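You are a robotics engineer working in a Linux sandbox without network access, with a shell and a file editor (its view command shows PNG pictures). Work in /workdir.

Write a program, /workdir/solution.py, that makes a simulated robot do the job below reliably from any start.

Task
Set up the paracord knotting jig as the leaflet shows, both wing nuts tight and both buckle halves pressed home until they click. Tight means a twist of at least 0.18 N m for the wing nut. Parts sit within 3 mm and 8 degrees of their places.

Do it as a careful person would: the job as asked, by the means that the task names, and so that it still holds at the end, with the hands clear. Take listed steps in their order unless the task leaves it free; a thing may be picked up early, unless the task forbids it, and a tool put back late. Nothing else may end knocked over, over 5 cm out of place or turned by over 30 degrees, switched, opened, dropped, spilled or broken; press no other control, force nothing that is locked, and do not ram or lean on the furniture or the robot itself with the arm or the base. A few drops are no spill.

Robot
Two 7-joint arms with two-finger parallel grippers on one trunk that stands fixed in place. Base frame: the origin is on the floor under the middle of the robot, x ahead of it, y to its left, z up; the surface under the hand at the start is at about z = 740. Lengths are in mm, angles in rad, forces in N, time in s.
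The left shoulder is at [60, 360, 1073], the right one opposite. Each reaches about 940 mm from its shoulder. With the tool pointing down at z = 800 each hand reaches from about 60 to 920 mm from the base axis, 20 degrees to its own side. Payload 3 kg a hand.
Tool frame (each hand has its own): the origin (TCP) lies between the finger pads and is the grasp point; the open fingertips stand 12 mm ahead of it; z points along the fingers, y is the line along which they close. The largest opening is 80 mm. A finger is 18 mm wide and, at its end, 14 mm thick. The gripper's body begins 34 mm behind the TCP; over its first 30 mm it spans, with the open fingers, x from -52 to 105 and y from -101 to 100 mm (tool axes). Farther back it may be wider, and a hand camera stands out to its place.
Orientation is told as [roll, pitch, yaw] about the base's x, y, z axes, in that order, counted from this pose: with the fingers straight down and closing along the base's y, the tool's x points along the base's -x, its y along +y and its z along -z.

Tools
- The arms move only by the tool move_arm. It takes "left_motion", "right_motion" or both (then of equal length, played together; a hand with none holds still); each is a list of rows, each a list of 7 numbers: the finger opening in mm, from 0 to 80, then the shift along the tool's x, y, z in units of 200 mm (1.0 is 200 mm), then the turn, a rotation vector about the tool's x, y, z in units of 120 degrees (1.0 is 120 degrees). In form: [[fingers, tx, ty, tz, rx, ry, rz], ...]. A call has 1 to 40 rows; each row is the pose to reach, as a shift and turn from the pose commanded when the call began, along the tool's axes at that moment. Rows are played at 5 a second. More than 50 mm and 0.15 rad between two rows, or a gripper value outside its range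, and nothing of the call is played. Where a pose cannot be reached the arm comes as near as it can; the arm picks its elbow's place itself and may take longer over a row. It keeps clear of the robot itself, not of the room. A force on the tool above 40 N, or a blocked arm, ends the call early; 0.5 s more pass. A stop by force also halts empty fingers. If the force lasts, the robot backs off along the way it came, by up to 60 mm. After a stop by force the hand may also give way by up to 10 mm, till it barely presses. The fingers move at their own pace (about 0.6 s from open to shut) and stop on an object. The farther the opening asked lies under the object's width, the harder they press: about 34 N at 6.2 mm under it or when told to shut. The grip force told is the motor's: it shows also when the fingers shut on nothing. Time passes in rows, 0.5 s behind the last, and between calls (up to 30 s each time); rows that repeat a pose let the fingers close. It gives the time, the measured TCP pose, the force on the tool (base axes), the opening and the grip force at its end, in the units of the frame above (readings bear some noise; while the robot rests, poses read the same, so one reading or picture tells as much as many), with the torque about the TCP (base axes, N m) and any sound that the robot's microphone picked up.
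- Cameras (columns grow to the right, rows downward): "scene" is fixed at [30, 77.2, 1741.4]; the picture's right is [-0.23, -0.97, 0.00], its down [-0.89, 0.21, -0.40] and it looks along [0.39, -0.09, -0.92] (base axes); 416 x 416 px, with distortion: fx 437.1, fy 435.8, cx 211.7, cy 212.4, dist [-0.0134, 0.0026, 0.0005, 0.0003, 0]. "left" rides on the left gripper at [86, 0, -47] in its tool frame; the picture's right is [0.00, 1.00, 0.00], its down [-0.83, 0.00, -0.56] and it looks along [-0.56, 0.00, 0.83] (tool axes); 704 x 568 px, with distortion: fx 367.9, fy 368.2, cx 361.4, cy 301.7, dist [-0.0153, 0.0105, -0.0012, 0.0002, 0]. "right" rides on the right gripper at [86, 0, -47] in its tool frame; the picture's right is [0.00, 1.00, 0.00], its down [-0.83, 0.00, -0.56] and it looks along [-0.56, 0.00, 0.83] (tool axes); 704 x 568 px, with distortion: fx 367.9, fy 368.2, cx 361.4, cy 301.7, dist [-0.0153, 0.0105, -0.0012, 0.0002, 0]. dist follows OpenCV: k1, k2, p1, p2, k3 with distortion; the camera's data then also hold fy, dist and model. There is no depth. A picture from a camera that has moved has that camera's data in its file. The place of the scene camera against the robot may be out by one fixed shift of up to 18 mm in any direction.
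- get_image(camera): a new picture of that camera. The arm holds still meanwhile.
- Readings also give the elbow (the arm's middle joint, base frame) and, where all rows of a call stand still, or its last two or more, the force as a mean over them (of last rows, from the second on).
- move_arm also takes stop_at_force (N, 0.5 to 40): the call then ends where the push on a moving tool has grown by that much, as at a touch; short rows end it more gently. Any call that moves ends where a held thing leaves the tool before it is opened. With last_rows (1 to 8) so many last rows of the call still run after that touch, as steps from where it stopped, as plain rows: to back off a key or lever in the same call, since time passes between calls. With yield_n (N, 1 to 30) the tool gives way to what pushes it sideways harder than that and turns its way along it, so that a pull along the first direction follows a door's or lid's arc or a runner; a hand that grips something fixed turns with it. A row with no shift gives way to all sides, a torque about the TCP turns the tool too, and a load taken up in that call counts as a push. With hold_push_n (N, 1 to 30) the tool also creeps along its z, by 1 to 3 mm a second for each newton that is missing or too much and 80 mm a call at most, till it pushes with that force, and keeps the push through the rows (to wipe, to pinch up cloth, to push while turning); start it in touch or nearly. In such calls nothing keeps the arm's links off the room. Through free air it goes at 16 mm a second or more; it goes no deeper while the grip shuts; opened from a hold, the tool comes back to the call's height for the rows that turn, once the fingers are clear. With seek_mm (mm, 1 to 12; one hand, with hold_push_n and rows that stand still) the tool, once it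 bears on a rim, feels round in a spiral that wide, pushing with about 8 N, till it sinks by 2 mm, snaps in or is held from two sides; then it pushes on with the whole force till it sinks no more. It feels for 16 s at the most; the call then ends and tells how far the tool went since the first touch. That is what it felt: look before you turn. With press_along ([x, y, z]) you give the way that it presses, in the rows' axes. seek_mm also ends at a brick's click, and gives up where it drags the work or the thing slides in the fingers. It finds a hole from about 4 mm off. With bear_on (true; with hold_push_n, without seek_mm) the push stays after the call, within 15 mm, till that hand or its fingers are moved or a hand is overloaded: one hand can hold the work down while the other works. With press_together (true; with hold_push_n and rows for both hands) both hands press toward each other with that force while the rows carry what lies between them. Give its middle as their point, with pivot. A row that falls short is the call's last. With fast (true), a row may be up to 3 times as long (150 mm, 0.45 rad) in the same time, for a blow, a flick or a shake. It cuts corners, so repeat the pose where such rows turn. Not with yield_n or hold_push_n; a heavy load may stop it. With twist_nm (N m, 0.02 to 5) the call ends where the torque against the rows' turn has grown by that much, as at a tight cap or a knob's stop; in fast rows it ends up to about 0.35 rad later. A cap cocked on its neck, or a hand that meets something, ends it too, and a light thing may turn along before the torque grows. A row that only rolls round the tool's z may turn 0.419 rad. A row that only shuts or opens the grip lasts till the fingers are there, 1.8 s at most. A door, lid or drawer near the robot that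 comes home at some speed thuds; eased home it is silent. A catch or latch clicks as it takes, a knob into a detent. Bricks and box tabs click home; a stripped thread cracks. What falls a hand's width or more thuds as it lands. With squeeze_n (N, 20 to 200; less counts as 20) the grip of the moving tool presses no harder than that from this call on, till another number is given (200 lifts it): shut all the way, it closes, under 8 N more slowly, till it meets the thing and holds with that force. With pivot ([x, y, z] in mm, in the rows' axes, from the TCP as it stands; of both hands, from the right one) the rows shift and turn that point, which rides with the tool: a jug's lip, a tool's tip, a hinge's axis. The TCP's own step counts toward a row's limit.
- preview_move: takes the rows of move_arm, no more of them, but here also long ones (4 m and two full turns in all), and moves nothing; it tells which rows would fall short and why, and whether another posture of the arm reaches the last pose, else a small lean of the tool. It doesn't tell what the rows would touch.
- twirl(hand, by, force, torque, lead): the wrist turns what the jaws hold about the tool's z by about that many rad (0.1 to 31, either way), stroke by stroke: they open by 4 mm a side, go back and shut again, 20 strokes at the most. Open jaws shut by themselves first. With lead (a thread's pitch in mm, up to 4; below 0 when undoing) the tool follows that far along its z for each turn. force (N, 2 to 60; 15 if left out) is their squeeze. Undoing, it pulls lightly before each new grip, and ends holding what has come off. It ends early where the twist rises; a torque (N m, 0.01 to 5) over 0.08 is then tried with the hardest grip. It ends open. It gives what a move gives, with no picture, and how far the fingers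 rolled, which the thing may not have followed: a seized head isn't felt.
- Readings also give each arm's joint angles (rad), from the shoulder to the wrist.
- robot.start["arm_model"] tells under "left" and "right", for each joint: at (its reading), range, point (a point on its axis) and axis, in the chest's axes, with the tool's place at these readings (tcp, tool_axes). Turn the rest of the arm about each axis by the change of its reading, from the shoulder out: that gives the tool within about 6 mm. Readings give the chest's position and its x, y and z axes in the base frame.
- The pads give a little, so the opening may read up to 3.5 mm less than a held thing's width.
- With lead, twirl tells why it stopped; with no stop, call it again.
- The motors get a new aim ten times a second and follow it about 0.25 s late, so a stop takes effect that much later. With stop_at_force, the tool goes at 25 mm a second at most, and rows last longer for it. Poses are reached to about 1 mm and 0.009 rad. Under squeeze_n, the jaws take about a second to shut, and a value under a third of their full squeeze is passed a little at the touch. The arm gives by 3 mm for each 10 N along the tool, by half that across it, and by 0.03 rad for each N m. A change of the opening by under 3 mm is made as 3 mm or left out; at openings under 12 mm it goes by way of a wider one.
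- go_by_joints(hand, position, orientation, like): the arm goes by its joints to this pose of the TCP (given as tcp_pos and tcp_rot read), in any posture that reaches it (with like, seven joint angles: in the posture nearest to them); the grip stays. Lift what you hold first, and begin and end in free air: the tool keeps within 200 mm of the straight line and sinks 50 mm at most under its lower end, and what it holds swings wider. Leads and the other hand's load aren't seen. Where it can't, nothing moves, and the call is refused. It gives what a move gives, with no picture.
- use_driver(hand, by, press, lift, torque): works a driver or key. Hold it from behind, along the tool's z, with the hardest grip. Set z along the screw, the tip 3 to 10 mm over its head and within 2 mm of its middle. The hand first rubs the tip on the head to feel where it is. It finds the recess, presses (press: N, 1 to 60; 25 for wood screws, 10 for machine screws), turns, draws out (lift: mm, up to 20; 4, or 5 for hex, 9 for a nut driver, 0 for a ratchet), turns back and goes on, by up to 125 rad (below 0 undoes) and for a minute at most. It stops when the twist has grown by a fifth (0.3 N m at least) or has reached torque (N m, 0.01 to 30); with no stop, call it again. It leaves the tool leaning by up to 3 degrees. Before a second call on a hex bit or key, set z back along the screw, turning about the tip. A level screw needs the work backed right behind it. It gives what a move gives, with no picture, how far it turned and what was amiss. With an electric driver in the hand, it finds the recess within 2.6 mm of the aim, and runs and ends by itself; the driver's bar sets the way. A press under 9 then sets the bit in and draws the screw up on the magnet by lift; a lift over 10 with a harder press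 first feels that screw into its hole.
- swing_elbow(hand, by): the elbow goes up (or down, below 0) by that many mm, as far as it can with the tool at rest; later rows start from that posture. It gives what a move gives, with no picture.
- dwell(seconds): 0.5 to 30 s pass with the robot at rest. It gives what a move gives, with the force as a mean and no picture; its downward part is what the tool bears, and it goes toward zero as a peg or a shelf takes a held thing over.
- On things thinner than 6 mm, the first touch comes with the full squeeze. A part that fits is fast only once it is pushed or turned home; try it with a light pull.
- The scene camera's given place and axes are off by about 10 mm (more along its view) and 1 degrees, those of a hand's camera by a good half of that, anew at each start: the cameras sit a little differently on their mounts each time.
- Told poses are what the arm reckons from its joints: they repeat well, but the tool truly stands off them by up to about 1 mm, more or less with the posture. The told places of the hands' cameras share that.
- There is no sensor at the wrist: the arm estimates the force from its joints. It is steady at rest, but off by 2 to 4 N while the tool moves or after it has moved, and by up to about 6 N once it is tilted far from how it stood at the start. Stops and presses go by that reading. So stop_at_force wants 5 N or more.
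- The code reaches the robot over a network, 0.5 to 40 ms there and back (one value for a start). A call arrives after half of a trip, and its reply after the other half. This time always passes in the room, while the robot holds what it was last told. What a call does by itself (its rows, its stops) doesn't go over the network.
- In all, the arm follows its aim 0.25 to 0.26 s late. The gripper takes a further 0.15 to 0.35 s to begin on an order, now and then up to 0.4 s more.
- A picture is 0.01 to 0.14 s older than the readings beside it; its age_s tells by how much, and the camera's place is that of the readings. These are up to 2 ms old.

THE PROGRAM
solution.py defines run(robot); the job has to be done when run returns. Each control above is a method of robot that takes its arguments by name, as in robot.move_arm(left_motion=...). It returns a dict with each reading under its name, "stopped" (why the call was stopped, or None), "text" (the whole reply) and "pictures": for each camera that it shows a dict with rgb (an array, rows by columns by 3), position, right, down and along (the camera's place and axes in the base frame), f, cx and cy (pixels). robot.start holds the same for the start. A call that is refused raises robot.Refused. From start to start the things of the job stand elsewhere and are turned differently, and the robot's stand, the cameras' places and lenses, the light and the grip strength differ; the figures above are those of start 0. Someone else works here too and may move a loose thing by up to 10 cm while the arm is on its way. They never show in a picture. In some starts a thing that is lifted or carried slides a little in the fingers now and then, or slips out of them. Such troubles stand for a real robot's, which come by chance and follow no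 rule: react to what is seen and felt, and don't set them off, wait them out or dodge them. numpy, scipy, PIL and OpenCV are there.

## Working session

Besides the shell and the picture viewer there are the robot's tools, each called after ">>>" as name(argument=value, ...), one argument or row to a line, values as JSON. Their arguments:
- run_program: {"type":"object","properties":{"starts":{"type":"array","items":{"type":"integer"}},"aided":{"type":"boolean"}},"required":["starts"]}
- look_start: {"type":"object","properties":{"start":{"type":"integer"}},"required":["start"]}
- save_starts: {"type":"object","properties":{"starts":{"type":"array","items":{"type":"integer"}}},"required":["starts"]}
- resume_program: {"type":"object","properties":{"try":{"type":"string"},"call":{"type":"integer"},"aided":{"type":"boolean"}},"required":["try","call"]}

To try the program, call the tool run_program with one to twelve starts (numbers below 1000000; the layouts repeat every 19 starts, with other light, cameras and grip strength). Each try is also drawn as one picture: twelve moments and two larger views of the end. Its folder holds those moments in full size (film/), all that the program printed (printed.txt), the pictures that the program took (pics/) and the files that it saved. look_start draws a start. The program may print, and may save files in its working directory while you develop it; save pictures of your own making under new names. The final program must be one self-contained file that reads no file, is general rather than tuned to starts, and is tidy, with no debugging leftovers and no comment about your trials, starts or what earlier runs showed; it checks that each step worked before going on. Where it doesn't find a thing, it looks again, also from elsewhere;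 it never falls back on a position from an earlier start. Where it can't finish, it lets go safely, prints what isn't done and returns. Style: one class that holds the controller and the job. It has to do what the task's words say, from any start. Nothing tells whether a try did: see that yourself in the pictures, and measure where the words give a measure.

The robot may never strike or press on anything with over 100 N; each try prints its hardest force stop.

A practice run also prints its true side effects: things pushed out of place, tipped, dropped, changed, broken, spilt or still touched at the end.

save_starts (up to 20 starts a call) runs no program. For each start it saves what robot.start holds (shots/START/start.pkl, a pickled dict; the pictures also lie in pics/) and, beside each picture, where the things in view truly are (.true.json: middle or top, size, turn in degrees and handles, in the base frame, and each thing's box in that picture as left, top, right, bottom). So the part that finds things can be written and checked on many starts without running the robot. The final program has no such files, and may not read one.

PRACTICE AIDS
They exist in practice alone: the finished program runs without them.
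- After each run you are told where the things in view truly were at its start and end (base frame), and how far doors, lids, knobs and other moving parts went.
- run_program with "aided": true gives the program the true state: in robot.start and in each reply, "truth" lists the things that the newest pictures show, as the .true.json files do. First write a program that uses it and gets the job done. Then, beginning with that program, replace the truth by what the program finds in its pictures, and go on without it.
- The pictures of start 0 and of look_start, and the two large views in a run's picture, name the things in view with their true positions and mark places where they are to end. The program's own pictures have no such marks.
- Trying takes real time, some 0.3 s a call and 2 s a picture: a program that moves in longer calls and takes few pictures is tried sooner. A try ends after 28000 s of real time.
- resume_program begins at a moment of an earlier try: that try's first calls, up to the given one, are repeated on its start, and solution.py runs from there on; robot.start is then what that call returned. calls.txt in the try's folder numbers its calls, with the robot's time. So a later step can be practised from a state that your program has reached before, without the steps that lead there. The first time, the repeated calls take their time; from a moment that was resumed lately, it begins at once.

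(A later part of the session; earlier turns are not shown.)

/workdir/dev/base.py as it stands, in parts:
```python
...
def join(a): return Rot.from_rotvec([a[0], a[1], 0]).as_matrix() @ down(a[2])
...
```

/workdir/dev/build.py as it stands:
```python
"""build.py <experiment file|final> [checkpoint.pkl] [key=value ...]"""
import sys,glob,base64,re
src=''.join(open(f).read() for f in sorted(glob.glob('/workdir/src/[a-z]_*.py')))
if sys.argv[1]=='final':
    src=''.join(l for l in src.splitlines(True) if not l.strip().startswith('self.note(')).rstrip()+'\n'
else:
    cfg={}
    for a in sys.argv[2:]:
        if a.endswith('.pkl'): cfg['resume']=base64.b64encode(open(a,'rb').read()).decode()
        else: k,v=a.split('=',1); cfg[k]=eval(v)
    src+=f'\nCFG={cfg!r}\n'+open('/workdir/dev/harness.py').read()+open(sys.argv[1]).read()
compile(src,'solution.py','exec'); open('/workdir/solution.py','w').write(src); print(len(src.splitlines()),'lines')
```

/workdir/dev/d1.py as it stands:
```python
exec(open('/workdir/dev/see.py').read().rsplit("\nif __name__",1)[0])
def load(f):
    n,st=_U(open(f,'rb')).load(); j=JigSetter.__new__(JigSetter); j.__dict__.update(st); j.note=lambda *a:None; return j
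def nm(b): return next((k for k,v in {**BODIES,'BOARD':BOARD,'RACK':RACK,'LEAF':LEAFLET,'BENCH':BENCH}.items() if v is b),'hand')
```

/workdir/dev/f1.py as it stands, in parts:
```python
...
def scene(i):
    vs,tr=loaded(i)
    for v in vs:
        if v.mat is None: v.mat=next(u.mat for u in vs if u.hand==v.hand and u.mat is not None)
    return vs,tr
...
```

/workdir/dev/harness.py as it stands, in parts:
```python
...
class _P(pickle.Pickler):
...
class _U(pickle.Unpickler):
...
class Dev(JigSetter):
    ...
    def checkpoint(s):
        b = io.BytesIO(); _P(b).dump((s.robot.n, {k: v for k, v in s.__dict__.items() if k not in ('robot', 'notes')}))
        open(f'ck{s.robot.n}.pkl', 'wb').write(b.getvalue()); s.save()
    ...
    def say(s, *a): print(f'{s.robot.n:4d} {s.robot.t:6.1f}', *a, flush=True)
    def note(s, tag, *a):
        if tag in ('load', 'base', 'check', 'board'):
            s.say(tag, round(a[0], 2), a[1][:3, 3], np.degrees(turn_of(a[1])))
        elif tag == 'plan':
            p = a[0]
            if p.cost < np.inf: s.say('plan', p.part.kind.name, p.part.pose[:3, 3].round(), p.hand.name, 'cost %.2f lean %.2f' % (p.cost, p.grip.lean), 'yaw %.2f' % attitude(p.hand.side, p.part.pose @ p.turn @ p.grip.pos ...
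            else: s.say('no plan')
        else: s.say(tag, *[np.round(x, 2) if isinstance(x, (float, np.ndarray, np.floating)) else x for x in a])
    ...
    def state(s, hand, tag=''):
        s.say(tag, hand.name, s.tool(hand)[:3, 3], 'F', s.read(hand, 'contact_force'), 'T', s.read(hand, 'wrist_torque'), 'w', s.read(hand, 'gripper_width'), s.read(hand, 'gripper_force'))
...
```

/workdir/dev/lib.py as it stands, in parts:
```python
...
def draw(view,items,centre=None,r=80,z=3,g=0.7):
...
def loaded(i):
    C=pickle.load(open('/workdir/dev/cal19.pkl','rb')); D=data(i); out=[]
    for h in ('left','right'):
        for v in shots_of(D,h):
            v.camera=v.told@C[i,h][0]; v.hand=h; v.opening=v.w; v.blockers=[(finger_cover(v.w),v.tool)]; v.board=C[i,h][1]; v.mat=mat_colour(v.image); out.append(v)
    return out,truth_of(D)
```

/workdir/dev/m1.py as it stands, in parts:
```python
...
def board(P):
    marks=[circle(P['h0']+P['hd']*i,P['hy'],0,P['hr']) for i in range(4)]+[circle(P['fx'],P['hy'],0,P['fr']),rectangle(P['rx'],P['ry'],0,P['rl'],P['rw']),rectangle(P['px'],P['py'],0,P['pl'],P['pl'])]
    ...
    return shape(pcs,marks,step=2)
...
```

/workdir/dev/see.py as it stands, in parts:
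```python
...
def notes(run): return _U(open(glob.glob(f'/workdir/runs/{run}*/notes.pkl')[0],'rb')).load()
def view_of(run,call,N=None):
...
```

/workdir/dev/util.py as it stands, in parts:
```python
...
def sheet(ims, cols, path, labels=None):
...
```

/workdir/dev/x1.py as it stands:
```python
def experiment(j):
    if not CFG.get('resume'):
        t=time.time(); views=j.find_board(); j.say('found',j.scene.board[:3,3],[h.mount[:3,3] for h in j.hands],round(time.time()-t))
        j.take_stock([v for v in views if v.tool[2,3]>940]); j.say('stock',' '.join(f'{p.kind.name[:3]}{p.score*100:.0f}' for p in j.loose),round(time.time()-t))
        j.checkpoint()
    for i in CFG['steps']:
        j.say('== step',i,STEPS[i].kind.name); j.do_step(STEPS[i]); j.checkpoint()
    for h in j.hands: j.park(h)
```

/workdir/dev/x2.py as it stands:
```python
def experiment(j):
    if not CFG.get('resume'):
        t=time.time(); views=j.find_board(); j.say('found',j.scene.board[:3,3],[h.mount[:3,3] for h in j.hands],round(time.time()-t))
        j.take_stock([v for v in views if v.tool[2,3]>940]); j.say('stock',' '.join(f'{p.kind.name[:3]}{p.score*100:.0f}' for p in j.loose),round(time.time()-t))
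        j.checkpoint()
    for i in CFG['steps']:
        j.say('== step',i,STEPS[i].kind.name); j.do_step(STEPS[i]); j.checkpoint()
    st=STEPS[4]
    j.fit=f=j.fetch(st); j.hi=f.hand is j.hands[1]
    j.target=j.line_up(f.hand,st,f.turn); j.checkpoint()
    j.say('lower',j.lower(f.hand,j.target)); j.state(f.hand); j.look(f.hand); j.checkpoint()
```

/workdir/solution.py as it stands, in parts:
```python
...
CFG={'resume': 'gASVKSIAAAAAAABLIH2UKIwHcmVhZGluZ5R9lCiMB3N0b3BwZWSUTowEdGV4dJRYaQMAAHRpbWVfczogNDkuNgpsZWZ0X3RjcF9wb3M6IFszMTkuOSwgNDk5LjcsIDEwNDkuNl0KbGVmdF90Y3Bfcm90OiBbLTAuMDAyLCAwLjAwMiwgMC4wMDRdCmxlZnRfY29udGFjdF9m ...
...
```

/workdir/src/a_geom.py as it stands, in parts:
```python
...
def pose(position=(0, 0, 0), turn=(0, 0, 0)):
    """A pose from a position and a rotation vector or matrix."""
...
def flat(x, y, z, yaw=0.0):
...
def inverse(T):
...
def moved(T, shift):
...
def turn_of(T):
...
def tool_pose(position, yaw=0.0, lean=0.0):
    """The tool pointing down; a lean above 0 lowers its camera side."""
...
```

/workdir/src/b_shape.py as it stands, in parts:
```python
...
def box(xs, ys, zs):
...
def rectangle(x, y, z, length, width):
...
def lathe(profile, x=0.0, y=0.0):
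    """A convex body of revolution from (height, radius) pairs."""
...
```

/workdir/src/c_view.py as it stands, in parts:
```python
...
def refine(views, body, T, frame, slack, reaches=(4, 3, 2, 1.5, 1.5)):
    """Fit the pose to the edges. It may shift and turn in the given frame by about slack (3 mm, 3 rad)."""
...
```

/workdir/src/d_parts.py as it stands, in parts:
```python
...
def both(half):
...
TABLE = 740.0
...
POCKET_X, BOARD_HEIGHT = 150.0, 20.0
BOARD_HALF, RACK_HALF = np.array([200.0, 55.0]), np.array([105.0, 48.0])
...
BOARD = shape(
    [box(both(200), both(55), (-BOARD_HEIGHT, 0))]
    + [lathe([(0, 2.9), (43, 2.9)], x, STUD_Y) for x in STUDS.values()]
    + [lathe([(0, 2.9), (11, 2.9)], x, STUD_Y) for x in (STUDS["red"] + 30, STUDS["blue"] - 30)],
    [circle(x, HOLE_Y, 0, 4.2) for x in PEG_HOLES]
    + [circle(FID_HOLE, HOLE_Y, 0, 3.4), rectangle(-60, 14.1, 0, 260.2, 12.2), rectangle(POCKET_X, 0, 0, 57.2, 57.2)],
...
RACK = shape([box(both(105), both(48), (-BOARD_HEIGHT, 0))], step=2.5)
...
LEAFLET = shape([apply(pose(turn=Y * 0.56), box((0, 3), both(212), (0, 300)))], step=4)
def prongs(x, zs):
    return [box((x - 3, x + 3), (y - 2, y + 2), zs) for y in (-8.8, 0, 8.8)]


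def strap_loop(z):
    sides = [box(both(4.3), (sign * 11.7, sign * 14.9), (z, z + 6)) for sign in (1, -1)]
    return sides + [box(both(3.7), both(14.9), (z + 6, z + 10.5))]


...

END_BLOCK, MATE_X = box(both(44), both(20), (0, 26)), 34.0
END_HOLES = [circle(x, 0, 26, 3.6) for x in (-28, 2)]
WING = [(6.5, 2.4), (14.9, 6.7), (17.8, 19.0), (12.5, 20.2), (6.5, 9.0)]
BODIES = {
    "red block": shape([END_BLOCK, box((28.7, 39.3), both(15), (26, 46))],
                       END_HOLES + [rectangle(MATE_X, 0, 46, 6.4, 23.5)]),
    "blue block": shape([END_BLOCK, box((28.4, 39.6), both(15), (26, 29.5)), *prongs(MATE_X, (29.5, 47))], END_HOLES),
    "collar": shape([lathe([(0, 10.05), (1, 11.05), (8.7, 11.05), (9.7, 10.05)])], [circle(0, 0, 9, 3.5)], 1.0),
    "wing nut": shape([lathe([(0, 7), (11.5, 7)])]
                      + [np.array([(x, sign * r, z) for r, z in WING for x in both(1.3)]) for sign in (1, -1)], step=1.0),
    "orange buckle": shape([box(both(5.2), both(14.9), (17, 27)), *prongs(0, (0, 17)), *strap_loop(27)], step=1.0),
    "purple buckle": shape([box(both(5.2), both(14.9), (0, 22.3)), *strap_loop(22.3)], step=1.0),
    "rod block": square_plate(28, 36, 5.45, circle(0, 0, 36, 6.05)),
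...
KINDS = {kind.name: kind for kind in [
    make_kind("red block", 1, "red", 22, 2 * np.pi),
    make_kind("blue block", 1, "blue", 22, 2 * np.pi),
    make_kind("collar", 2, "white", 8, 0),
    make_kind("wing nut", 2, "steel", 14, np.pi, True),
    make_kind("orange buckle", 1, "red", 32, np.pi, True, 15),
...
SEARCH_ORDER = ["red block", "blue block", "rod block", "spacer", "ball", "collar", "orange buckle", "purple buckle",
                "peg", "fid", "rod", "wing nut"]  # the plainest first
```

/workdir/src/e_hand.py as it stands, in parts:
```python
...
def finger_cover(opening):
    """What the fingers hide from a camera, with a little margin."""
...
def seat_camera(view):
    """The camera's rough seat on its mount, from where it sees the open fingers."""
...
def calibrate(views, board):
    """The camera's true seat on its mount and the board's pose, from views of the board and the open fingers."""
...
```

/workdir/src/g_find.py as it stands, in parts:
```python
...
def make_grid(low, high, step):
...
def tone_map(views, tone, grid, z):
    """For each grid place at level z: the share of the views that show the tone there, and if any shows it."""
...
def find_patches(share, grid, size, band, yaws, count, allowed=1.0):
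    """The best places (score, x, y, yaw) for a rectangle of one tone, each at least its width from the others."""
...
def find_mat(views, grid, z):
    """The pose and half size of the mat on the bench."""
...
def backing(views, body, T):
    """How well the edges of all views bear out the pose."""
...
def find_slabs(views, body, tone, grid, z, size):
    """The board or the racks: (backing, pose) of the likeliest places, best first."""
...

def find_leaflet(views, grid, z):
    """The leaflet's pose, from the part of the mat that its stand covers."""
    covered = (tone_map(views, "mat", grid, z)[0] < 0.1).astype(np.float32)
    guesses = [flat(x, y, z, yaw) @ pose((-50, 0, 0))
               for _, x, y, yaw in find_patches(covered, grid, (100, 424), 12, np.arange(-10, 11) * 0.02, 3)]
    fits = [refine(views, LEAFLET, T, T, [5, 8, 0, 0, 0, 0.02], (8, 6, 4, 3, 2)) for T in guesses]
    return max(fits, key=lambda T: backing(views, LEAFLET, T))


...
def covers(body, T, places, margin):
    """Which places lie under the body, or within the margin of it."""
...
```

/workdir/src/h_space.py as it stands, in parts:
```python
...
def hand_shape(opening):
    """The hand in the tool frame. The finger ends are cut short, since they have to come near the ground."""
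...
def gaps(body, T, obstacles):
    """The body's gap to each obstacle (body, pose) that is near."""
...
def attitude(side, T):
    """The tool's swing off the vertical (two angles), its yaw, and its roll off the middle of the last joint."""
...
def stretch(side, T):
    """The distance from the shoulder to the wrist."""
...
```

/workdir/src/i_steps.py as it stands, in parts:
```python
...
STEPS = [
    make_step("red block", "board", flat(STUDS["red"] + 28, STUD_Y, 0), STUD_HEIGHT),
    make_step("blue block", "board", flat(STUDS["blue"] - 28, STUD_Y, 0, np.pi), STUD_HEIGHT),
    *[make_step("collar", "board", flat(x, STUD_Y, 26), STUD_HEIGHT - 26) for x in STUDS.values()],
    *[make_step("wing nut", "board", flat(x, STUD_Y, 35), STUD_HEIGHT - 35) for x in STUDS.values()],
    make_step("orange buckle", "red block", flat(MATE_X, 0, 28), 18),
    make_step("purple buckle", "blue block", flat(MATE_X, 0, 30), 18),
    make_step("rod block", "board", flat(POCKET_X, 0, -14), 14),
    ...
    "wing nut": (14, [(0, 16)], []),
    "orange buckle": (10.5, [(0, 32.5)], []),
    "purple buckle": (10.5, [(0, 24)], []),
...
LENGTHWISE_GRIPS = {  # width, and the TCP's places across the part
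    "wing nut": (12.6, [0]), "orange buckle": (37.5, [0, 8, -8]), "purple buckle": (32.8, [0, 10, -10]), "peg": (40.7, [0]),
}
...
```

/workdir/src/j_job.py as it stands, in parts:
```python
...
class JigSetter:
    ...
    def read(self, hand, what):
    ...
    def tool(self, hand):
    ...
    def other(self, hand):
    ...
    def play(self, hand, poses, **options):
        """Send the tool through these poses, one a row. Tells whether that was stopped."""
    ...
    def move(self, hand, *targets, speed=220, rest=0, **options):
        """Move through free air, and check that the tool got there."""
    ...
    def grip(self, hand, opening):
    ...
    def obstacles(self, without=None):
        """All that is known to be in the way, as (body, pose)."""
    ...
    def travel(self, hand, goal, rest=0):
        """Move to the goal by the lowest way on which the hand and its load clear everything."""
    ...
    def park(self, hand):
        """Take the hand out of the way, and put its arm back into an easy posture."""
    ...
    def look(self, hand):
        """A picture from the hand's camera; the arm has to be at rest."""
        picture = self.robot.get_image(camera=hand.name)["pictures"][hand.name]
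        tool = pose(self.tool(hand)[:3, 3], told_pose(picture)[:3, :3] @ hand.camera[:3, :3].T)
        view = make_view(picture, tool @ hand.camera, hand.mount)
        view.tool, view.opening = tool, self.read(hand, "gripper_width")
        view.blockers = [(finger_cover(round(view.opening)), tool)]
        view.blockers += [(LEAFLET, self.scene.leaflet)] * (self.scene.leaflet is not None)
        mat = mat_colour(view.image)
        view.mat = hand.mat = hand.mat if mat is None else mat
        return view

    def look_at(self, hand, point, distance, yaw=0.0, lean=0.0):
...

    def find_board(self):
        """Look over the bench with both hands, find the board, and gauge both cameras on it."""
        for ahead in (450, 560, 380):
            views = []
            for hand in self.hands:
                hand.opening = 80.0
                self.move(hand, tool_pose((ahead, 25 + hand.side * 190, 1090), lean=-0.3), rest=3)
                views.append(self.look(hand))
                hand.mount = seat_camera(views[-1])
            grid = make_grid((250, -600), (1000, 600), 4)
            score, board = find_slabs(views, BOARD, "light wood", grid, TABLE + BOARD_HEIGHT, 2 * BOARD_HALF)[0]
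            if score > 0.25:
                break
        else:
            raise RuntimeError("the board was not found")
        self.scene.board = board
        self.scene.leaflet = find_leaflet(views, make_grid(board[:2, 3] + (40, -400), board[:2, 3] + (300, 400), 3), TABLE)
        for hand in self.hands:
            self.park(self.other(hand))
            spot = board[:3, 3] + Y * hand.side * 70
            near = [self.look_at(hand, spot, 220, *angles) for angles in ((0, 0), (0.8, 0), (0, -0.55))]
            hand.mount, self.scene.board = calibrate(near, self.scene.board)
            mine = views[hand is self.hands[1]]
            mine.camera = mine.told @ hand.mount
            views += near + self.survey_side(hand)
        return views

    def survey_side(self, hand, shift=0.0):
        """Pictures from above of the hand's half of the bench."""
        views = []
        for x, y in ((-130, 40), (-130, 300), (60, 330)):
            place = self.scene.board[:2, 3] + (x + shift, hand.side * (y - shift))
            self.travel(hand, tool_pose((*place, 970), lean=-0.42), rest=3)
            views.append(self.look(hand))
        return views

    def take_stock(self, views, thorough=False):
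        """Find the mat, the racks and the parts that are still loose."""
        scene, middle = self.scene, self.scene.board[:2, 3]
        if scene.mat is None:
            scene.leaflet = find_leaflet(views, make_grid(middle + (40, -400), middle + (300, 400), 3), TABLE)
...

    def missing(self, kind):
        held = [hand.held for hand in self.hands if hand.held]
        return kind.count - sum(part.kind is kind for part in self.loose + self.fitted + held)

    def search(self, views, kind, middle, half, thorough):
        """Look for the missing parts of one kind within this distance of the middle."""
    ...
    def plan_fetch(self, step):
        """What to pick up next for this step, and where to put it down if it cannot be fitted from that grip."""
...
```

View /workdir/dev/v/a.png

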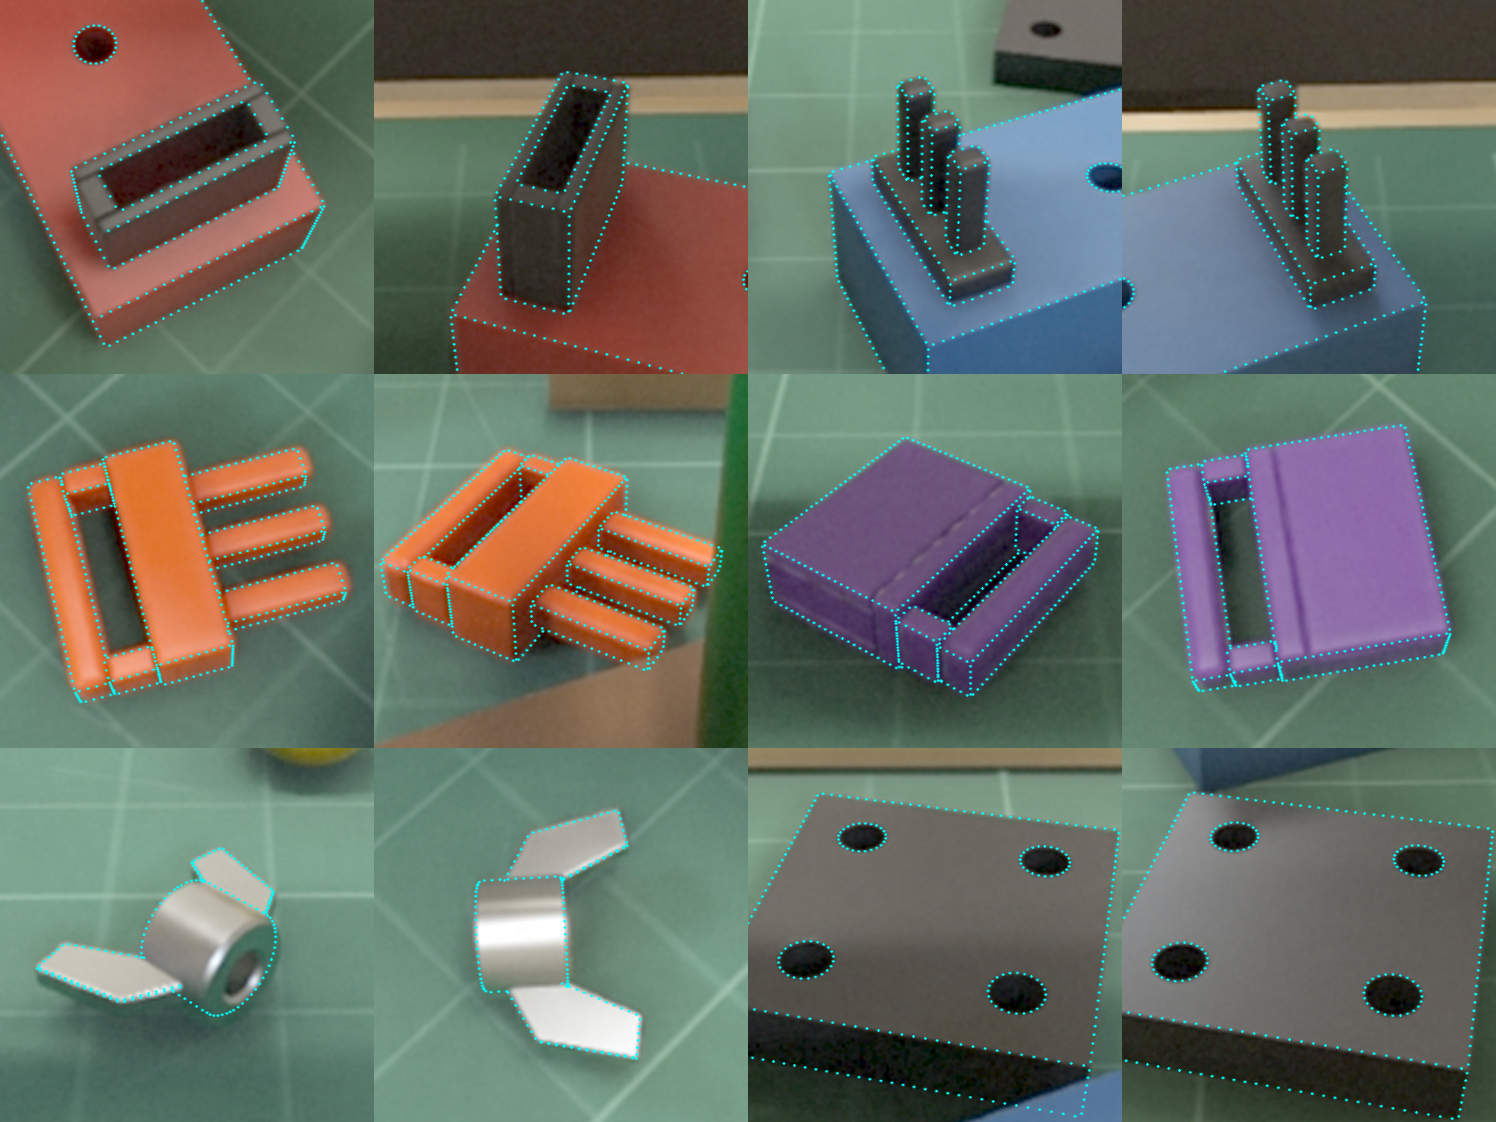

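```bash
cd /workdir && python - <<'E'
p='src/d_parts.py'; s=open(p).read()
def rep(a,b):
    global s
    assert a in s,a; s=s.replace(a,b)
rep("box((x - 3, x + 3), (y - 2, y + 2), zs) for y in (-8.8, 0, 8.8)","box((x - 2.1, x + 2.1), (y - 2, y + 2), zs) for y in (-8.7, 0, 8.7)")
rep("box(both(4.3), (sign * 11.7, sign * 14.9), (z, z + 6))","box(both(3.6), (sign * 11.7, sign * 14.8), (z, z + 6))")
rep("box(both(3.7), both(14.9), (z + 6, z + 10.5))","box(both(3), both(14.8), (z + 6, z + 10.6))")
rep("box(both(44), both(20), (0, 26)), 34.0","box(both(43.9), both(19.9), (0, 26)), 33.0")
rep("box((28.7, 39.3), both(15), (26, 46))","box((27.9, 38.1), both(14.8), (26, 45.8))")
rep("rectangle(MATE_X, 0, 46, 6.4, 23.5)","rectangle(MATE_X, 0, 45.8, 6.6, 23.4)")
rep("box((28.4, 39.6), both(15), (26, 29.5)), *prongs(MATE_X, (29.5, 47))","box((27.9, 38.1), both(14.8), (26, 30)), *prongs(MATE_X, (30, 47.7))")
rep("WING = [(6.5, 2.4), (14.9, 6.7), (17.8, 19.0), (12.5, 20.2), (6.5, 9.0)]","WING = [(6.5, 2.5), (14.7, 6.8), (17.6, 19.1), (12.2, 20.0), (6.5, 8.9)]")
rep("lathe([(0, 7), (11.5, 7)])","lathe([(0, 7.2), (11, 7.2)])"); rep("both(1.3)","both(1.6)")
rep("box(both(5.2), both(14.9), (17, 27)), *prongs(0, (0, 17)), *strap_loop(27)","box(both(5.2), both(14.8), (16.5, 26.2)), *prongs(0, (0, 16.5)), *strap_loop(26.2)")
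rep("box(both(5.2), both(14.9), (0, 22.3)), *strap_loop(22.3)","box(both(5.1), both(14.8), (0, 21.8)), *strap_loop(21.8)")
open(p,'w').write(s)
p='src/i_steps.py'; s=open(p).read()
rep("flat(MATE_X, 0, 28), 18","flat(MATE_X, 0, 29.3), 16.5"); rep("flat(MATE_X, 0, 30), 18","flat(MATE_X, 0, 30), 17.7")
rep('"orange buckle": (10.5, [(0, 32.5)]','"orange buckle": (10.5, [(0, 31.5)]')
rep('(37.5, [0, 8, -8]), "purple buckle": (32.8','(36.8, [0, 8, -8]), "purple buckle": (32.4')
open(p,'w').write(s)
E
python dev/build.py dev/x2.py runs/018_start1/ck47.pkl "steps=[1,2,3]"
```

```text
1447 lines
```

>>> resume_program(
  try="018_start1",
  call=47,
)

```text
start 1: the program ran to its end; ended at 106 s after 17 calls; force stops 1, the hardest at 42 N; side effects: none; picture: runs/020_start1/film.png
truly, at the start (base frame, mm): jig board middle [522.0, 135.0, 772.0], turned -91.0 degrees; red end block middle [338.0, 253.0, 763.0], turned -109.0 degrees; nylon collar middle [701.0, 462.0, 744.0], turned 14.0 degrees; blue end block middle [335.0, 53.0, 764.0], turned 113.0 degrees; nylon collar middle [557.0, -99.0, 744.0], turned 39.0 degrees; rod block middle [362.0, 154.0, 758.0], turned -167.0 degrees; knotting rod middle [532.0, 434.0, 792.0], turned -90.0 degrees; cord peg middle [288.0, 395.0, 760.0], turned -73.0 degrees; knotting rod middle [532.0, 386.0, 792.0], turned -90.0 degrees; cord peg middle [429.0, 482.0, 760.0], turned 172.0 degrees; knotting rod middle [482.0, 434.0, 792.0], turned -90.0 degrees; cord peg middle [482.0, 483.0, 760.0], turned 24.0 degrees; knotting rod middle [482.0, 386.0, 792.0], turned -90.0 degrees; cord peg middle [430.0, 205.0, 760.0], turned -177.0 degrees; core ball middle [410.0, -61.0, 754.0], turned 58.0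 degrees; rod spacer middle [414.0, 38.0, 745.0], turned -103.0 degrees
truly, at the end (base frame, mm): jig board middle [521.0, 135.0, 772.0], turned -91.0 degrees; red end block middle [501.0, 282.0, 783.0], turned -91.0 degrees; nylon collar middle [701.0, 462.0, 744.0], turned 14.0 degrees; blue end block middle [499.0, 91.0, 784.0], turned 89.0 degrees; nylon collar middle [557.0, -99.0, 744.0], turned 39.0 degrees; rod block middle [362.0, 154.0, 758.0], turned -167.0 degrees; knotting rod middle [532.0, 434.0, 792.0], turned -90.0 degrees; cord peg middle [288.0, 395.0, 760.0], turned -73.0 degrees; knotting rod middle [532.0, 386.0, 792.0], turned -90.0 degrees; cord peg middle [429.0, 482.0, 760.0], turned 172.0 degrees; knotting rod middle [482.0, 434.0, 792.0], turned -90.0 degrees; cord peg middle [482.0, 483.0, 760.0], turned 24.0 degrees; knotting rod middle [482.0, 386.0, 792.0], turned -90.0 degrees; cord peg middle [430.0, 205.0, 760.0], turned -177.0 degrees; core ball middle [410.0, -61.0, 754.0], turned 58.0 degrees; rod spacer middle [414.0, 38.0, 745.0], turned -103.0 degrees
  47    0.0 == step 1 blue block
  47    0.0 plan blue block [335.  53. 740.] left cost 2.35 lean 0.00 yaw -1.17
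  57   91.0 load 0.61 [-0.2  -0.06  0.49] [ 0.1  -0.06 -0.12]
  57   91.0 board 0.86 [0.01 0.53 0.  ] [ 0.    0.   -0.06]
  57   91.0 base 0.86 [-0.06 -0.02 -0.07] [0.   0.   0.03]
  61   99.4 lower -0.32 [-0.45  0.33  0.32]
  63  102.1 == step 2 collar
  63  102.1 plan collar [700. 462. 740.] left cost 2.75 lean 0.00 yaw -0.00
   [64 move_arm] stops so far: 1, the hardest at 42 N / stopped in row 11 (left hand): the force on the tool passed its limit at 42 N (the readings are from after the stop)
^^^^
  File "solution.py", line 958, in travel
    return self.move(hand, *poses or [goal], rest=rest)
           ~~~~~~~~~^^^^^^^^^^^^^^^^^^^^^^^^^^^^^^^^^^^
  File "solution.py", line 903, in move
    raise RuntimeError(f"the {hand.name} hand did not get there: {self.reading['stopped']}")
RuntimeError: the left hand did not get there: stopped in row 11 (left hand): the force on the tool passed its limit at 42 N (the readings are from after the stop); the commanded pose is now the measured one
```

View /workdir/runs/020_start1/film.png

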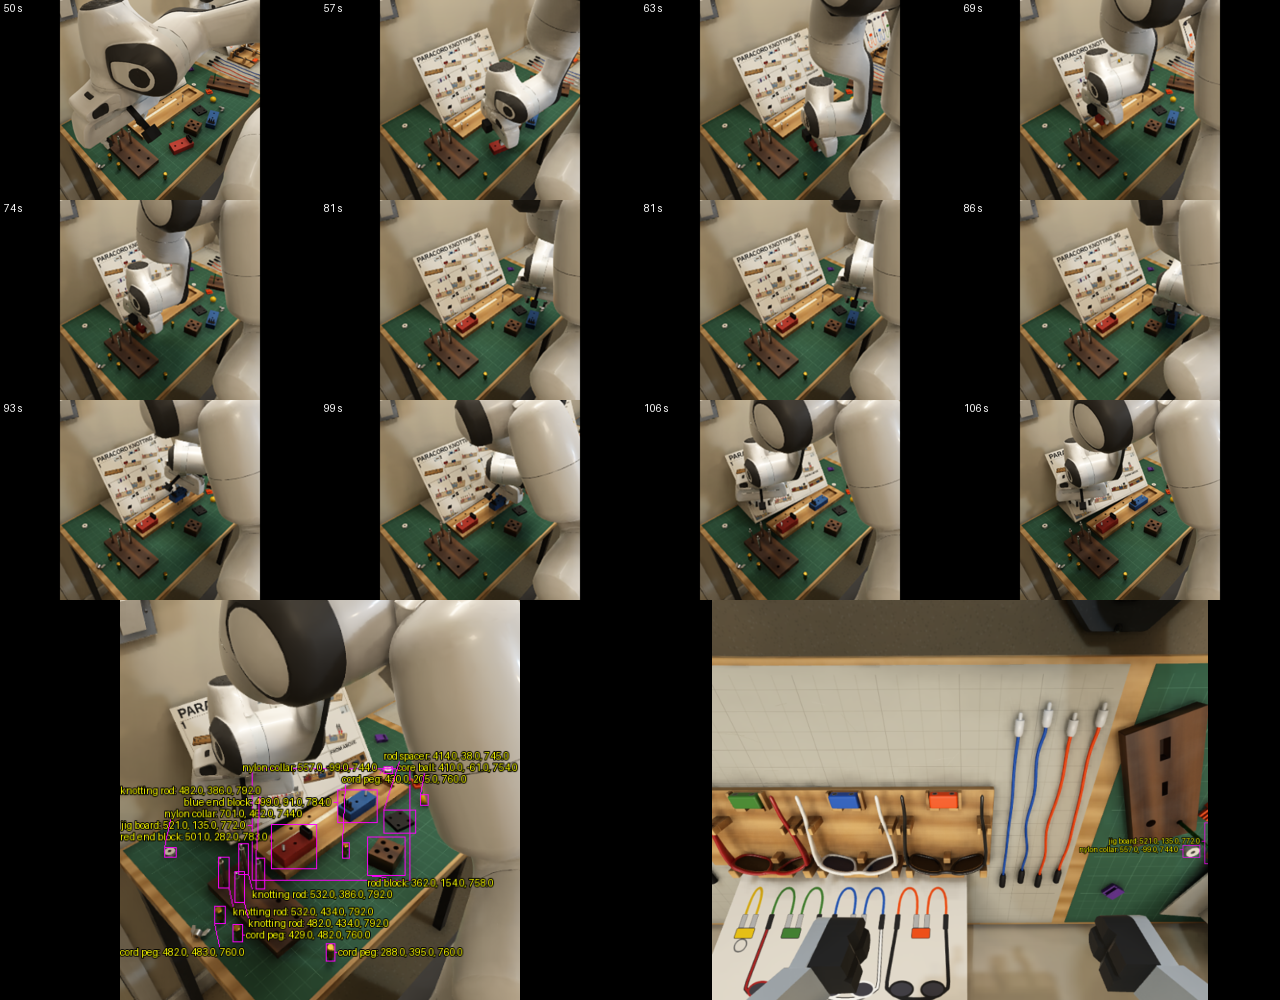

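```bash
cd /workdir && export OMP_NUM_THREADS=1 OPENBLAS_NUM_THREADS=1 && python - <<'E'
exec(open('dev/d1.py').read())
j=load('runs/020_start1/ck63.pkl')
p=j.plan_fetch(STEPS[2]); h=p.hand; h.opening=p.opening
def mv(hand,*poses,rest=0):
    for i,T in enumerate(poses): print(i+1,T[:3,3].round(),attitude(1,T)[0][2].round(2),round(stretch(1,T)),sorted((round(gaps(hand_shape(32),T,[o]).min()),nm(o[0])) for o in j.obstacles())[:2])
j.move=mv; print(h.aim[:3,3])
j.travel(h,moved(p.part.pose@p.turn@p.grip.pose,Z*70)); print(j.scene.leaflet)
E
```

```text
[499.4  66.6 837.7]
1 [514.  95. 837.] -1.48 439 [(21, 'blue block'), (99, 'BENCH')]
2 [528. 123. 836.] -1.37 438 [(20, 'blue block'), (41, 'BOARD')]
3 [542. 151. 835.] -1.25 439 [(19, 'blue block'), (55, 'BOARD')]
4 [557. 180. 834.] -1.14 442 [(33, 'blue block'), (65, 'BOARD')]
5 [571. 208. 833.] -1.03 447 [(51, 'red block'), (59, 'blue block')]
6 [585. 236. 832.] -0.91 453 [(40, 'red block'), (58, 'blue block')]
7 [600. 264. 831.] -0.8 462 [(40, 'red block'), (51, 'rod')]
8 [614. 293. 830.] -0.68 472 [(48, 'rod'), (58, 'red block')]
9 [628. 321. 829.] -0.57 483 [(46, 'rod'), (50, 'rod')]
10 [643. 349. 828.] -0.46 496 [(45, 'rod'), (48, 'rod')]
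11 [657. 377. 827.] -0.34 511 [(45, 'rod'), (48, 'rod')]
12 [672. 405. 826.] -0.23 527 [(96, 'LEAF'), (99, 'BENCH')]
13 [686. 434. 825.] -0.11 544 [(69, 'LEAF'), (99, 'BENCH')]
14 [700. 462. 824.] -0.0 562 [(62, 'LEAF'), (99, 'BENCH')]
[[  1.     0.05   0.   711.12]
 [ -0.05   1.     0.   122.99]
 [  0.     0.     1.   740.  ]
 [  0.     0.     0.     1.  ]]
```

```bash
cd /workdir && export OMP_NUM_THREADS=1 OPENBLAS_NUM_THREADS=1 && python - <<'E'
exec(open('dev/d1.py').read())
j=load('runs/017_start1/ck32.pkl'); N=notes('017')
vs=[view_of('017',n[1],N) for n in N if n[0]=='view']
for v in vs: v.camera=v.told@j.hands[v.hand=='right'].mount
vs=[v for v in vs if v.tool[2,3]>940]; print(len(vs))
m=j.scene.board[:2,3]; grid=make_grid(m+(40,-400),m+(300,400),3)
sh,seen=tone_map(vs,'mat',grid,740); cov=(sh<0.1).astype(np.float32)
P=find_patches(cov,grid,(100,424),12,np.arange(-10,11)*.02,3); print(np.array(P))
for _,x,y,yaw in P:
    T=flat(x,y,740,yaw)@pose((-50,0,0)); T=refine(vs,LEAFLET,T,T,[5,8,0,0,0,.02],(8,6,4,3,2)); print(T[:3,3],backing(vs,LEAFLET,T))
RL=pickle.load(open('dev/racks.pkl','rb')); T=RL[1][1]; print(T[:3,3],backing(vs,LEAFLET,T))
w=tone_map(vs,'white',grid,740)[0]
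maps=cv2.resize(np.hstack([sh,cov,w]),None,fx=2,fy=2); maps=(np.dstack([maps]*3)*255).astype(np.uint8)
sheet([draw(vs[0],[(LEAFLET,T)]),draw(vs[1],[(LEAFLET,T)]),cv2.resize(maps,(704,568))],3,'dev/v/a.png')
E
```

```text
8
[[  0.42 649.35 125.11   0.  ]
 [  0.33 763.35 125.11   0.  ]
 [  0.05 808.35 509.11   0.2 ]]
[595.57 129.38 740.  ] 0.49414222369448146
[712.56 123.46 740.  ] 0.14404047175868956
[760.61 494.93 740.  ] 0.04919342363966517
[596.14 126.11 740.  ] 0.44979407303241853
```

View /workdir/dev/v/a.png

```text
read_image /workdir/dev/v/a.png failed: ret.returncode=1, ret.stderr=b'convert: the picture is 6336x1704 pixels; each side may be at most 4096\n'
```

```bash
cd /workdir && python - <<'E'
p='src/j_job.py'; s=open(p).read()
def rep(a,b):
    global s
    assert a in s,a; s=s.replace(a,b)
rep('''        view.blockers += [(LEAFLET, self.scene.leaflet)] * (self.scene.leaflet is not None)
''','')
old=s[s.index('    def find_board(self'):s.index('    def missing(self')]
new='''    def find_board(self):
        """Look over the bench with both hands till the board and the leaflet behind it are found."""
        scene, grid = self.scene, make_grid((250, -600), (1000, 600), 4)
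        for ahead in (450, 560, 380):
            views = []
            for hand in self.hands:
                hand.opening = 80.0
                self.move(hand, tool_pose((ahead, 25 + hand.side * 190, 1090), lean=-0.3), rest=3)
                views.append(self.look(hand))
                hand.mount = seat_camera(views[-1])
            score, scene.board = find_slabs(views, BOARD, "light wood", grid, TABLE + BOARD_HEIGHT, 2 * BOARD_HALF)[0]
            scene.leaflet = find_leaflet(views, scene.board)
            self.note("found", score, backing(views, LEAFLET, scene.leaflet), scene.leaflet[:3, 3])
            if score > 0.25 and backing(views, LEAFLET, scene.leaflet) > 0.17:
                return views
        raise RuntimeError("the board and the leaflet were not found")

    def get_bearings(self):
        """Gauge both cameras on the board, and find everything on the bench."""
        scene, views = self.scene, self.find_board()
        for hand, first in zip(self.hands, list(views)):
            self.park(self.other(hand))
            spot = scene.board[:3, 3] + Y * hand.side * 70
            near = [self.look_at(hand, spot, 220, *angles) for angles in ((0, 0), (0.8, 0), (0, -0.55))]
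            hand.mount, scene.board = calibrate(near, scene.board)
            first.camera = first.told @ hand.mount
            views += self.survey_side(hand)
        scene.leaflet = find_leaflet(views, scene.board)
        grid = make_grid(scene.board[:2, 3] - (450, 650), scene.board[:2, 3] + (450, 650), 4)
        scene.mat, scene.mat_half = find_mat(views, grid, TABLE)
        self.take_stock(views)

    def survey_side(self, hand, shift=0.0):
        """Pictures from above of the hand's half of the bench."""
        views = []
        for x, y in ((-130, 40), (-130, 300), (60, 330)):
            place = self.scene.board[:2, 3] + (x + shift, hand.side * (y - shift))
            self.travel(hand, tool_pose((*place, 970), lean=-0.42), rest=3)
            views.append(self.look(hand))
        return views

    def take_stock(self, views, thorough=False):
        """Find the racks and the parts that are still loose."""
        scene, middle = self.scene, self.scene.board[:2, 3]
        for view in views:
            view.blockers.append((LEAFLET, scene.leaflet))
        racks = find_slabs(views, RACK, "dark wood", make_grid(middle - (330, 520), middle + (280, 520), 4),
                           scene.board[2, 3], 2 * RACK_HALF)
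        scene.racks = [T for score, T in racks[:2] if score > 0.42]
        self.loose = []
        for name in SEARCH_ORDER:
            self.search(views, KINDS[name], middle, (330, 520), thorough)

'''
s=s.replace(old,new); open(p,'w').write(s)
p='src/g_find.py'; s=open(p).read()
rep('''def find_leaflet(views, grid, z):
    """The leaflet's pose, from the part of the mat that its stand covers."""
    covered = (tone_map(views, "mat", grid, z)[0] < 0.1).astype(np.float32)
    guesses = [flat(x, y, z, yaw)''','''def find_leaflet(views, board):
    """The leaflet's pose, from the part of the mat behind the board that its stand covers."""
    grid = make_grid(board[:2, 3] + (40, -400), board[:2, 3] + (300, 400), 3)
    covered = (tone_map(views, "mat", grid, TABLE)[0] < 0.1).astype(np.float32)
    guesses = [flat(x, y, TABLE, yaw)''')
open(p,'w').write(s)
for p in ('dev/x1.py','dev/x2.py'):
    s=open(p).read()
    a=s.index("        t=time.time(); views"); b=s.index("        j.checkpoint()")
    s=s[:a]+"        t=time.time(); j.get_bearings(); j.say('stock',j.scene.board[:2,3].round(),j.scene.leaflet[:2,3].round(),len(j.scene.racks),' '.join(f'{p.kind.name[:3]}{p.score*100:.0f}' for p in j.loose),round(time.time()-t))\n"+s[b:]
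    open(p,'w').write(s)
E
export OMP_NUM_THREADS=1 OPENBLAS_NUM_THREADS=1; python - <<'E'
exec(open('dev/d1.py').read())
RL=pickle.load(open('dev/racks.pkl','rb'))
for i in range(19):
    vs,_=loaded(i); ov=[v for v in vs if v.tag=='over']
    for v in ov: v.blockers=[(finger_cover(80),v.tool)]; seat_camera(v)
    T=find_leaflet(ov,vs[0].board); print(i,(T-RL[i][1])[:2,3].round(),round(backing(ov,LEAFLET,T),2),end=' | ')
import io
j=load('runs/020_start1/ck63.pkl'); n,st=_U(open('runs/020_start1/ck63.pkl','rb')).load(); st['scene'].leaflet=RL[1][1]
b=io.BytesIO(); _P(b).dump((n,st)); open('dev/ck.pkl','wb').write(b.getvalue())
E
python dev/build.py dev/x2.py dev/ck.pkl "steps=[2,3]"
```

```text
0 [ 0. -2.] 0.61 | 1 [-35.   5.] 0.12 | 2 [-0.  1.] 0.5 | 3 [ 0. -3.] 0.41 | 4 [ 0. -1.] 0.58 | 5 [-1. -1.] 0.63 | 6 [-41.   3.] 0.22 | 7 [-2. -4.] 0.76 | 8 [0. 3.] 0.5 | 9 [-0. -1.] 0.7 | 10 [-1. -2.] 0.37 | 11 [-0.  1.] 0.4 | 12 [-37.   3.] 0.19 | 13 [-0. -3.] 0.57 | 14 [-2. -1.] 0.46 | 15 [-0.  3.] 0.57 | 16 [-54.  -5.] 0.25 | 17 [-1. -2.] 0.74 | 18 [-2. -1.] 0.56 | 1448 lines
```

>>> resume_program(
  try="020_start1",
  call=63,
)

```text
start 1: the program ran to its end; ended at 206 s after 60 calls; force stops 0; side effects: knot nut is still touched; picture: runs/021_start1/film.png
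truly, at the start (base frame, mm): jig board middle [522.0, 135.0, 772.0], turned -91.0 degrees; red end block middle [338.0, 253.0, 763.0], turned -109.0 degrees; nylon collar middle [701.0, 462.0, 744.0], turned 14.0 degrees; blue end block middle [335.0, 53.0, 764.0], turned 113.0 degrees; nylon collar middle [557.0, -99.0, 744.0], turned 39.0 degrees; rod block middle [362.0, 154.0, 758.0], turned -167.0 degrees; knotting rod middle [532.0, 434.0, 792.0], turned -90.0 degrees; cord peg middle [288.0, 395.0, 760.0], turned -73.0 degrees; knotting rod middle [532.0, 386.0, 792.0], turned -90.0 degrees; cord peg middle [429.0, 482.0, 760.0], turned 172.0 degrees; knotting rod middle [482.0, 434.0, 792.0], turned -90.0 degrees; cord peg middle [482.0, 483.0, 760.0], turned 24.0 degrees; knotting rod middle [482.0, 386.0, 792.0], turned -90.0 degrees; cord peg middle [430.0, 205.0, 760.0], turned -177.0 degrees; core ball middle [410.0, -61.0, 754.0], turned 58.0 degrees; rod spacer middle [414.0, 38.0, 745.0], turned -103.0 degrees
truly, at the end (base frame, mm): jig board middle [522.0, 135.0, 772.0], turned -91.0 degrees; red end block middle [502.0, 281.0, 783.0], turned -91.0 degrees; nylon collar middle [502.0, 310.0, 790.0], turned 73.0 degrees; blue end block middle [499.0, 90.0, 784.0], turned 89.0 degrees; nylon collar middle [499.0, 62.0, 790.0], turned 158.0 degrees; rod block middle [362.0, 154.0, 758.0], turned -167.0 degrees; knotting rod middle [532.0, 434.0, 792.0], turned -90.0 degrees; cord peg middle [288.0, 395.0, 760.0], turned -73.0 degrees; knotting rod middle [532.0, 386.0, 792.0], turned -90.0 degrees; cord peg middle [429.0, 482.0, 760.0], turned 172.0 degrees; knotting rod middle [482.0, 434.0, 792.0], turned -90.0 degrees; cord peg middle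 [482.0, 483.0, 760.0], turned 24.0 degrees; knotting rod middle [482.0, 386.0, 792.0], turned -90.0 degrees; cord peg middle [430.0, 205.0, 760.0], turned -177.0 degrees; core ball middle [410.0, -61.0, 754.0], turned 58.0 degrees; rod spacer middle [414.0, 38.0, 745.0], turned -103.0 degrees
  63    0.0 == step 2 collar
  63    0.0 plan collar [700. 462. 740.] left cost 2.77 lean 0.00 yaw -0.00
  73  122.1 load 0.68 [ 0.06 -0.02  3.14] [-0.01  0.71 -0.  ]
  73  122.1 board 0.82 [-0.26 -0.51  0.  ] [0.   0.   0.02]
  73  122.1 base 0.82 [-0.14  0.1  -0.24] [ 0.  0. -0.]
  77  128.6 lower -0.1 [ 0.14 -0.46  0.1 ]
  79  130.6 == step 3 collar
  79  130.6 plan collar [557. -99. 740.] left cost 4.47 lean 0.00 yaw -2.09
  89  152.9 load 0.8 [-1.47  0.02  0.68] [-0.01  0.28 -0.  ]
  89  152.9 board 0.54 [-0.52  0.78  0.  ] [0.   0.   0.13]
  89  152.9 base 0.51 [ 0.52  0.39 -0.3 ] [ 0.    0.   -0.12]
  93  159.3 lower -0.27 [ 0.07 -0.02  0.27]
  95  161.4 plan wing nut [340. -47. 747.] left cost 5.82 lean 0.35 yaw -2.29
 109  184.1 plan wing nut [332.   6. 740.] left cost 3.53 lean 0.00 yaw -1.57
 118  200.7 load 0.25 [-0.01  0.2  -0.57] [ 0.01 -0.1  -0.01]
 118  200.7 board 0.68 [ 0.7 -1.1  0. ] [ 0.    0.   -0.24]
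 118  200.7 base 0.75 [-0.12  0.27 -0.25] [ 0.    0.   -0.02]
 122  206.2 lower 6.722615376256272
 122  206.2  left [503.1 311.5 817.1] F [-0.1, 0.5, 0.8] T [-0.07, 0.04, 0.06] w 14.9 40.9
```

```bash
cd /workdir && export OMP_NUM_THREADS=1 OPENBLAS_NUM_THREADS=1 && ls runs/021_start1/*.pkl; grep get_image runs/021_start1/calls.txt | tail -5; python dev/see.py 021 111r:70,120 118:10,100 118r:10,100 123r:10,100
```

```text
runs/021_start1/ck121.pkl
runs/021_start1/ck123.pkl
runs/021_start1/ck79.pkl
runs/021_start1/ck95.pkl
runs/021_start1/notes.pkl
89 152.9 s get_image
97 166.8 s get_image
111 188.3 s get_image
118 200.7 s get_image
123 206.2 s get_image
```

View /workdir/dev/v/a.png

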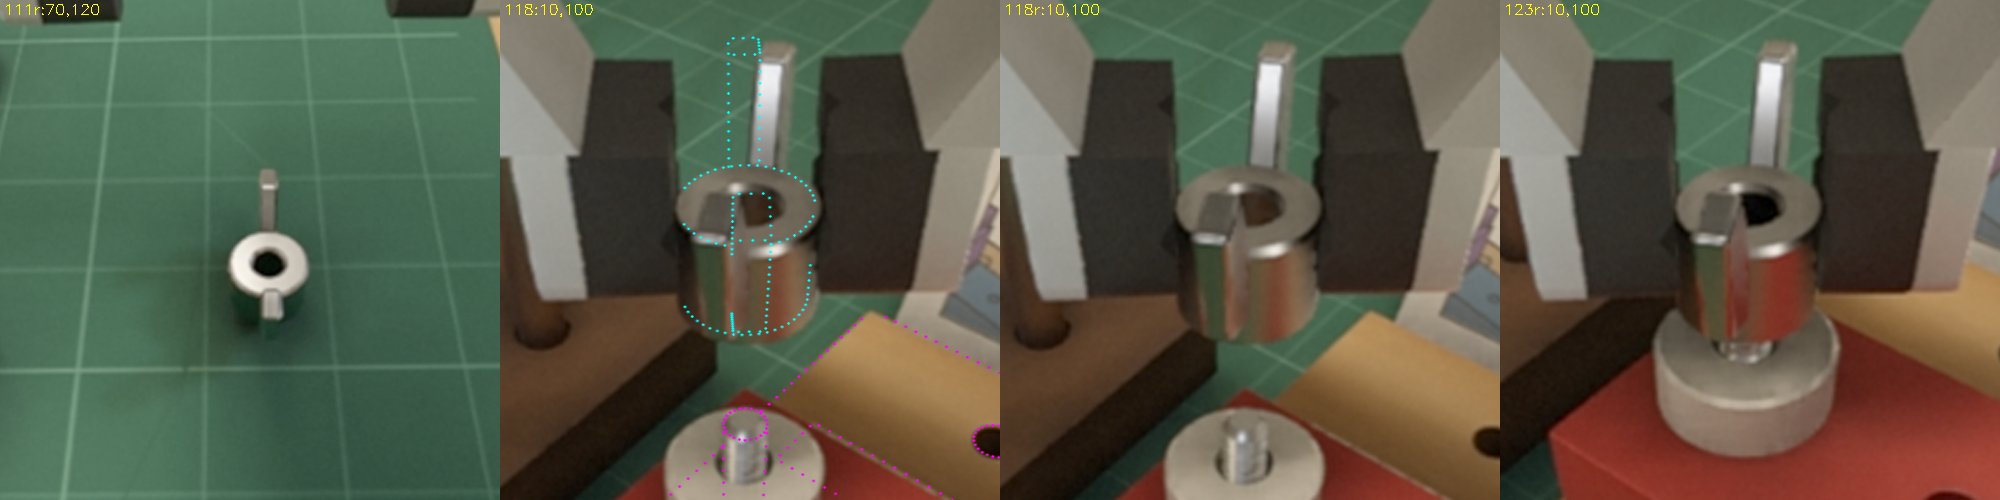

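```bash
cd /workdir && cat > dev/x3.py <<'E'
def experiment(j):
    h=j.hands[0]; T0=j.tool(h); h.aim=T0; j.state(h)
    for k in range(CFG['n']):
        A=h.aim
        st=j.play(h,[A@pose(turn=Z*a) for a in np.arange(1,13)*np.pi/12],hold_push_n=4,twist_nm=0.25); j.state(h,f'{k} turned {np.degrees(turn_of(inverse(A)@j.tool(h))[2]):.0f}')
        if st: break
        z=j.tool(h)[2,3]; B=moved(T0,Z*(z-T0[2,3])); h.aim=j.tool(h)
        j.grip(h,46)
        if k<2: j.look(h)
        j.play(h,[B@pose(turn=Z*a) for a in np.arange(7,-1,-1)*np.pi/8])
        j.grip(h,5); j.state(h,'  regrip')
    j.look(h); j.checkpoint()
E
python dev/build.py dev/x3.py runs/021_start1/ck123.pkl n=8
```

```text
1450 lines
```

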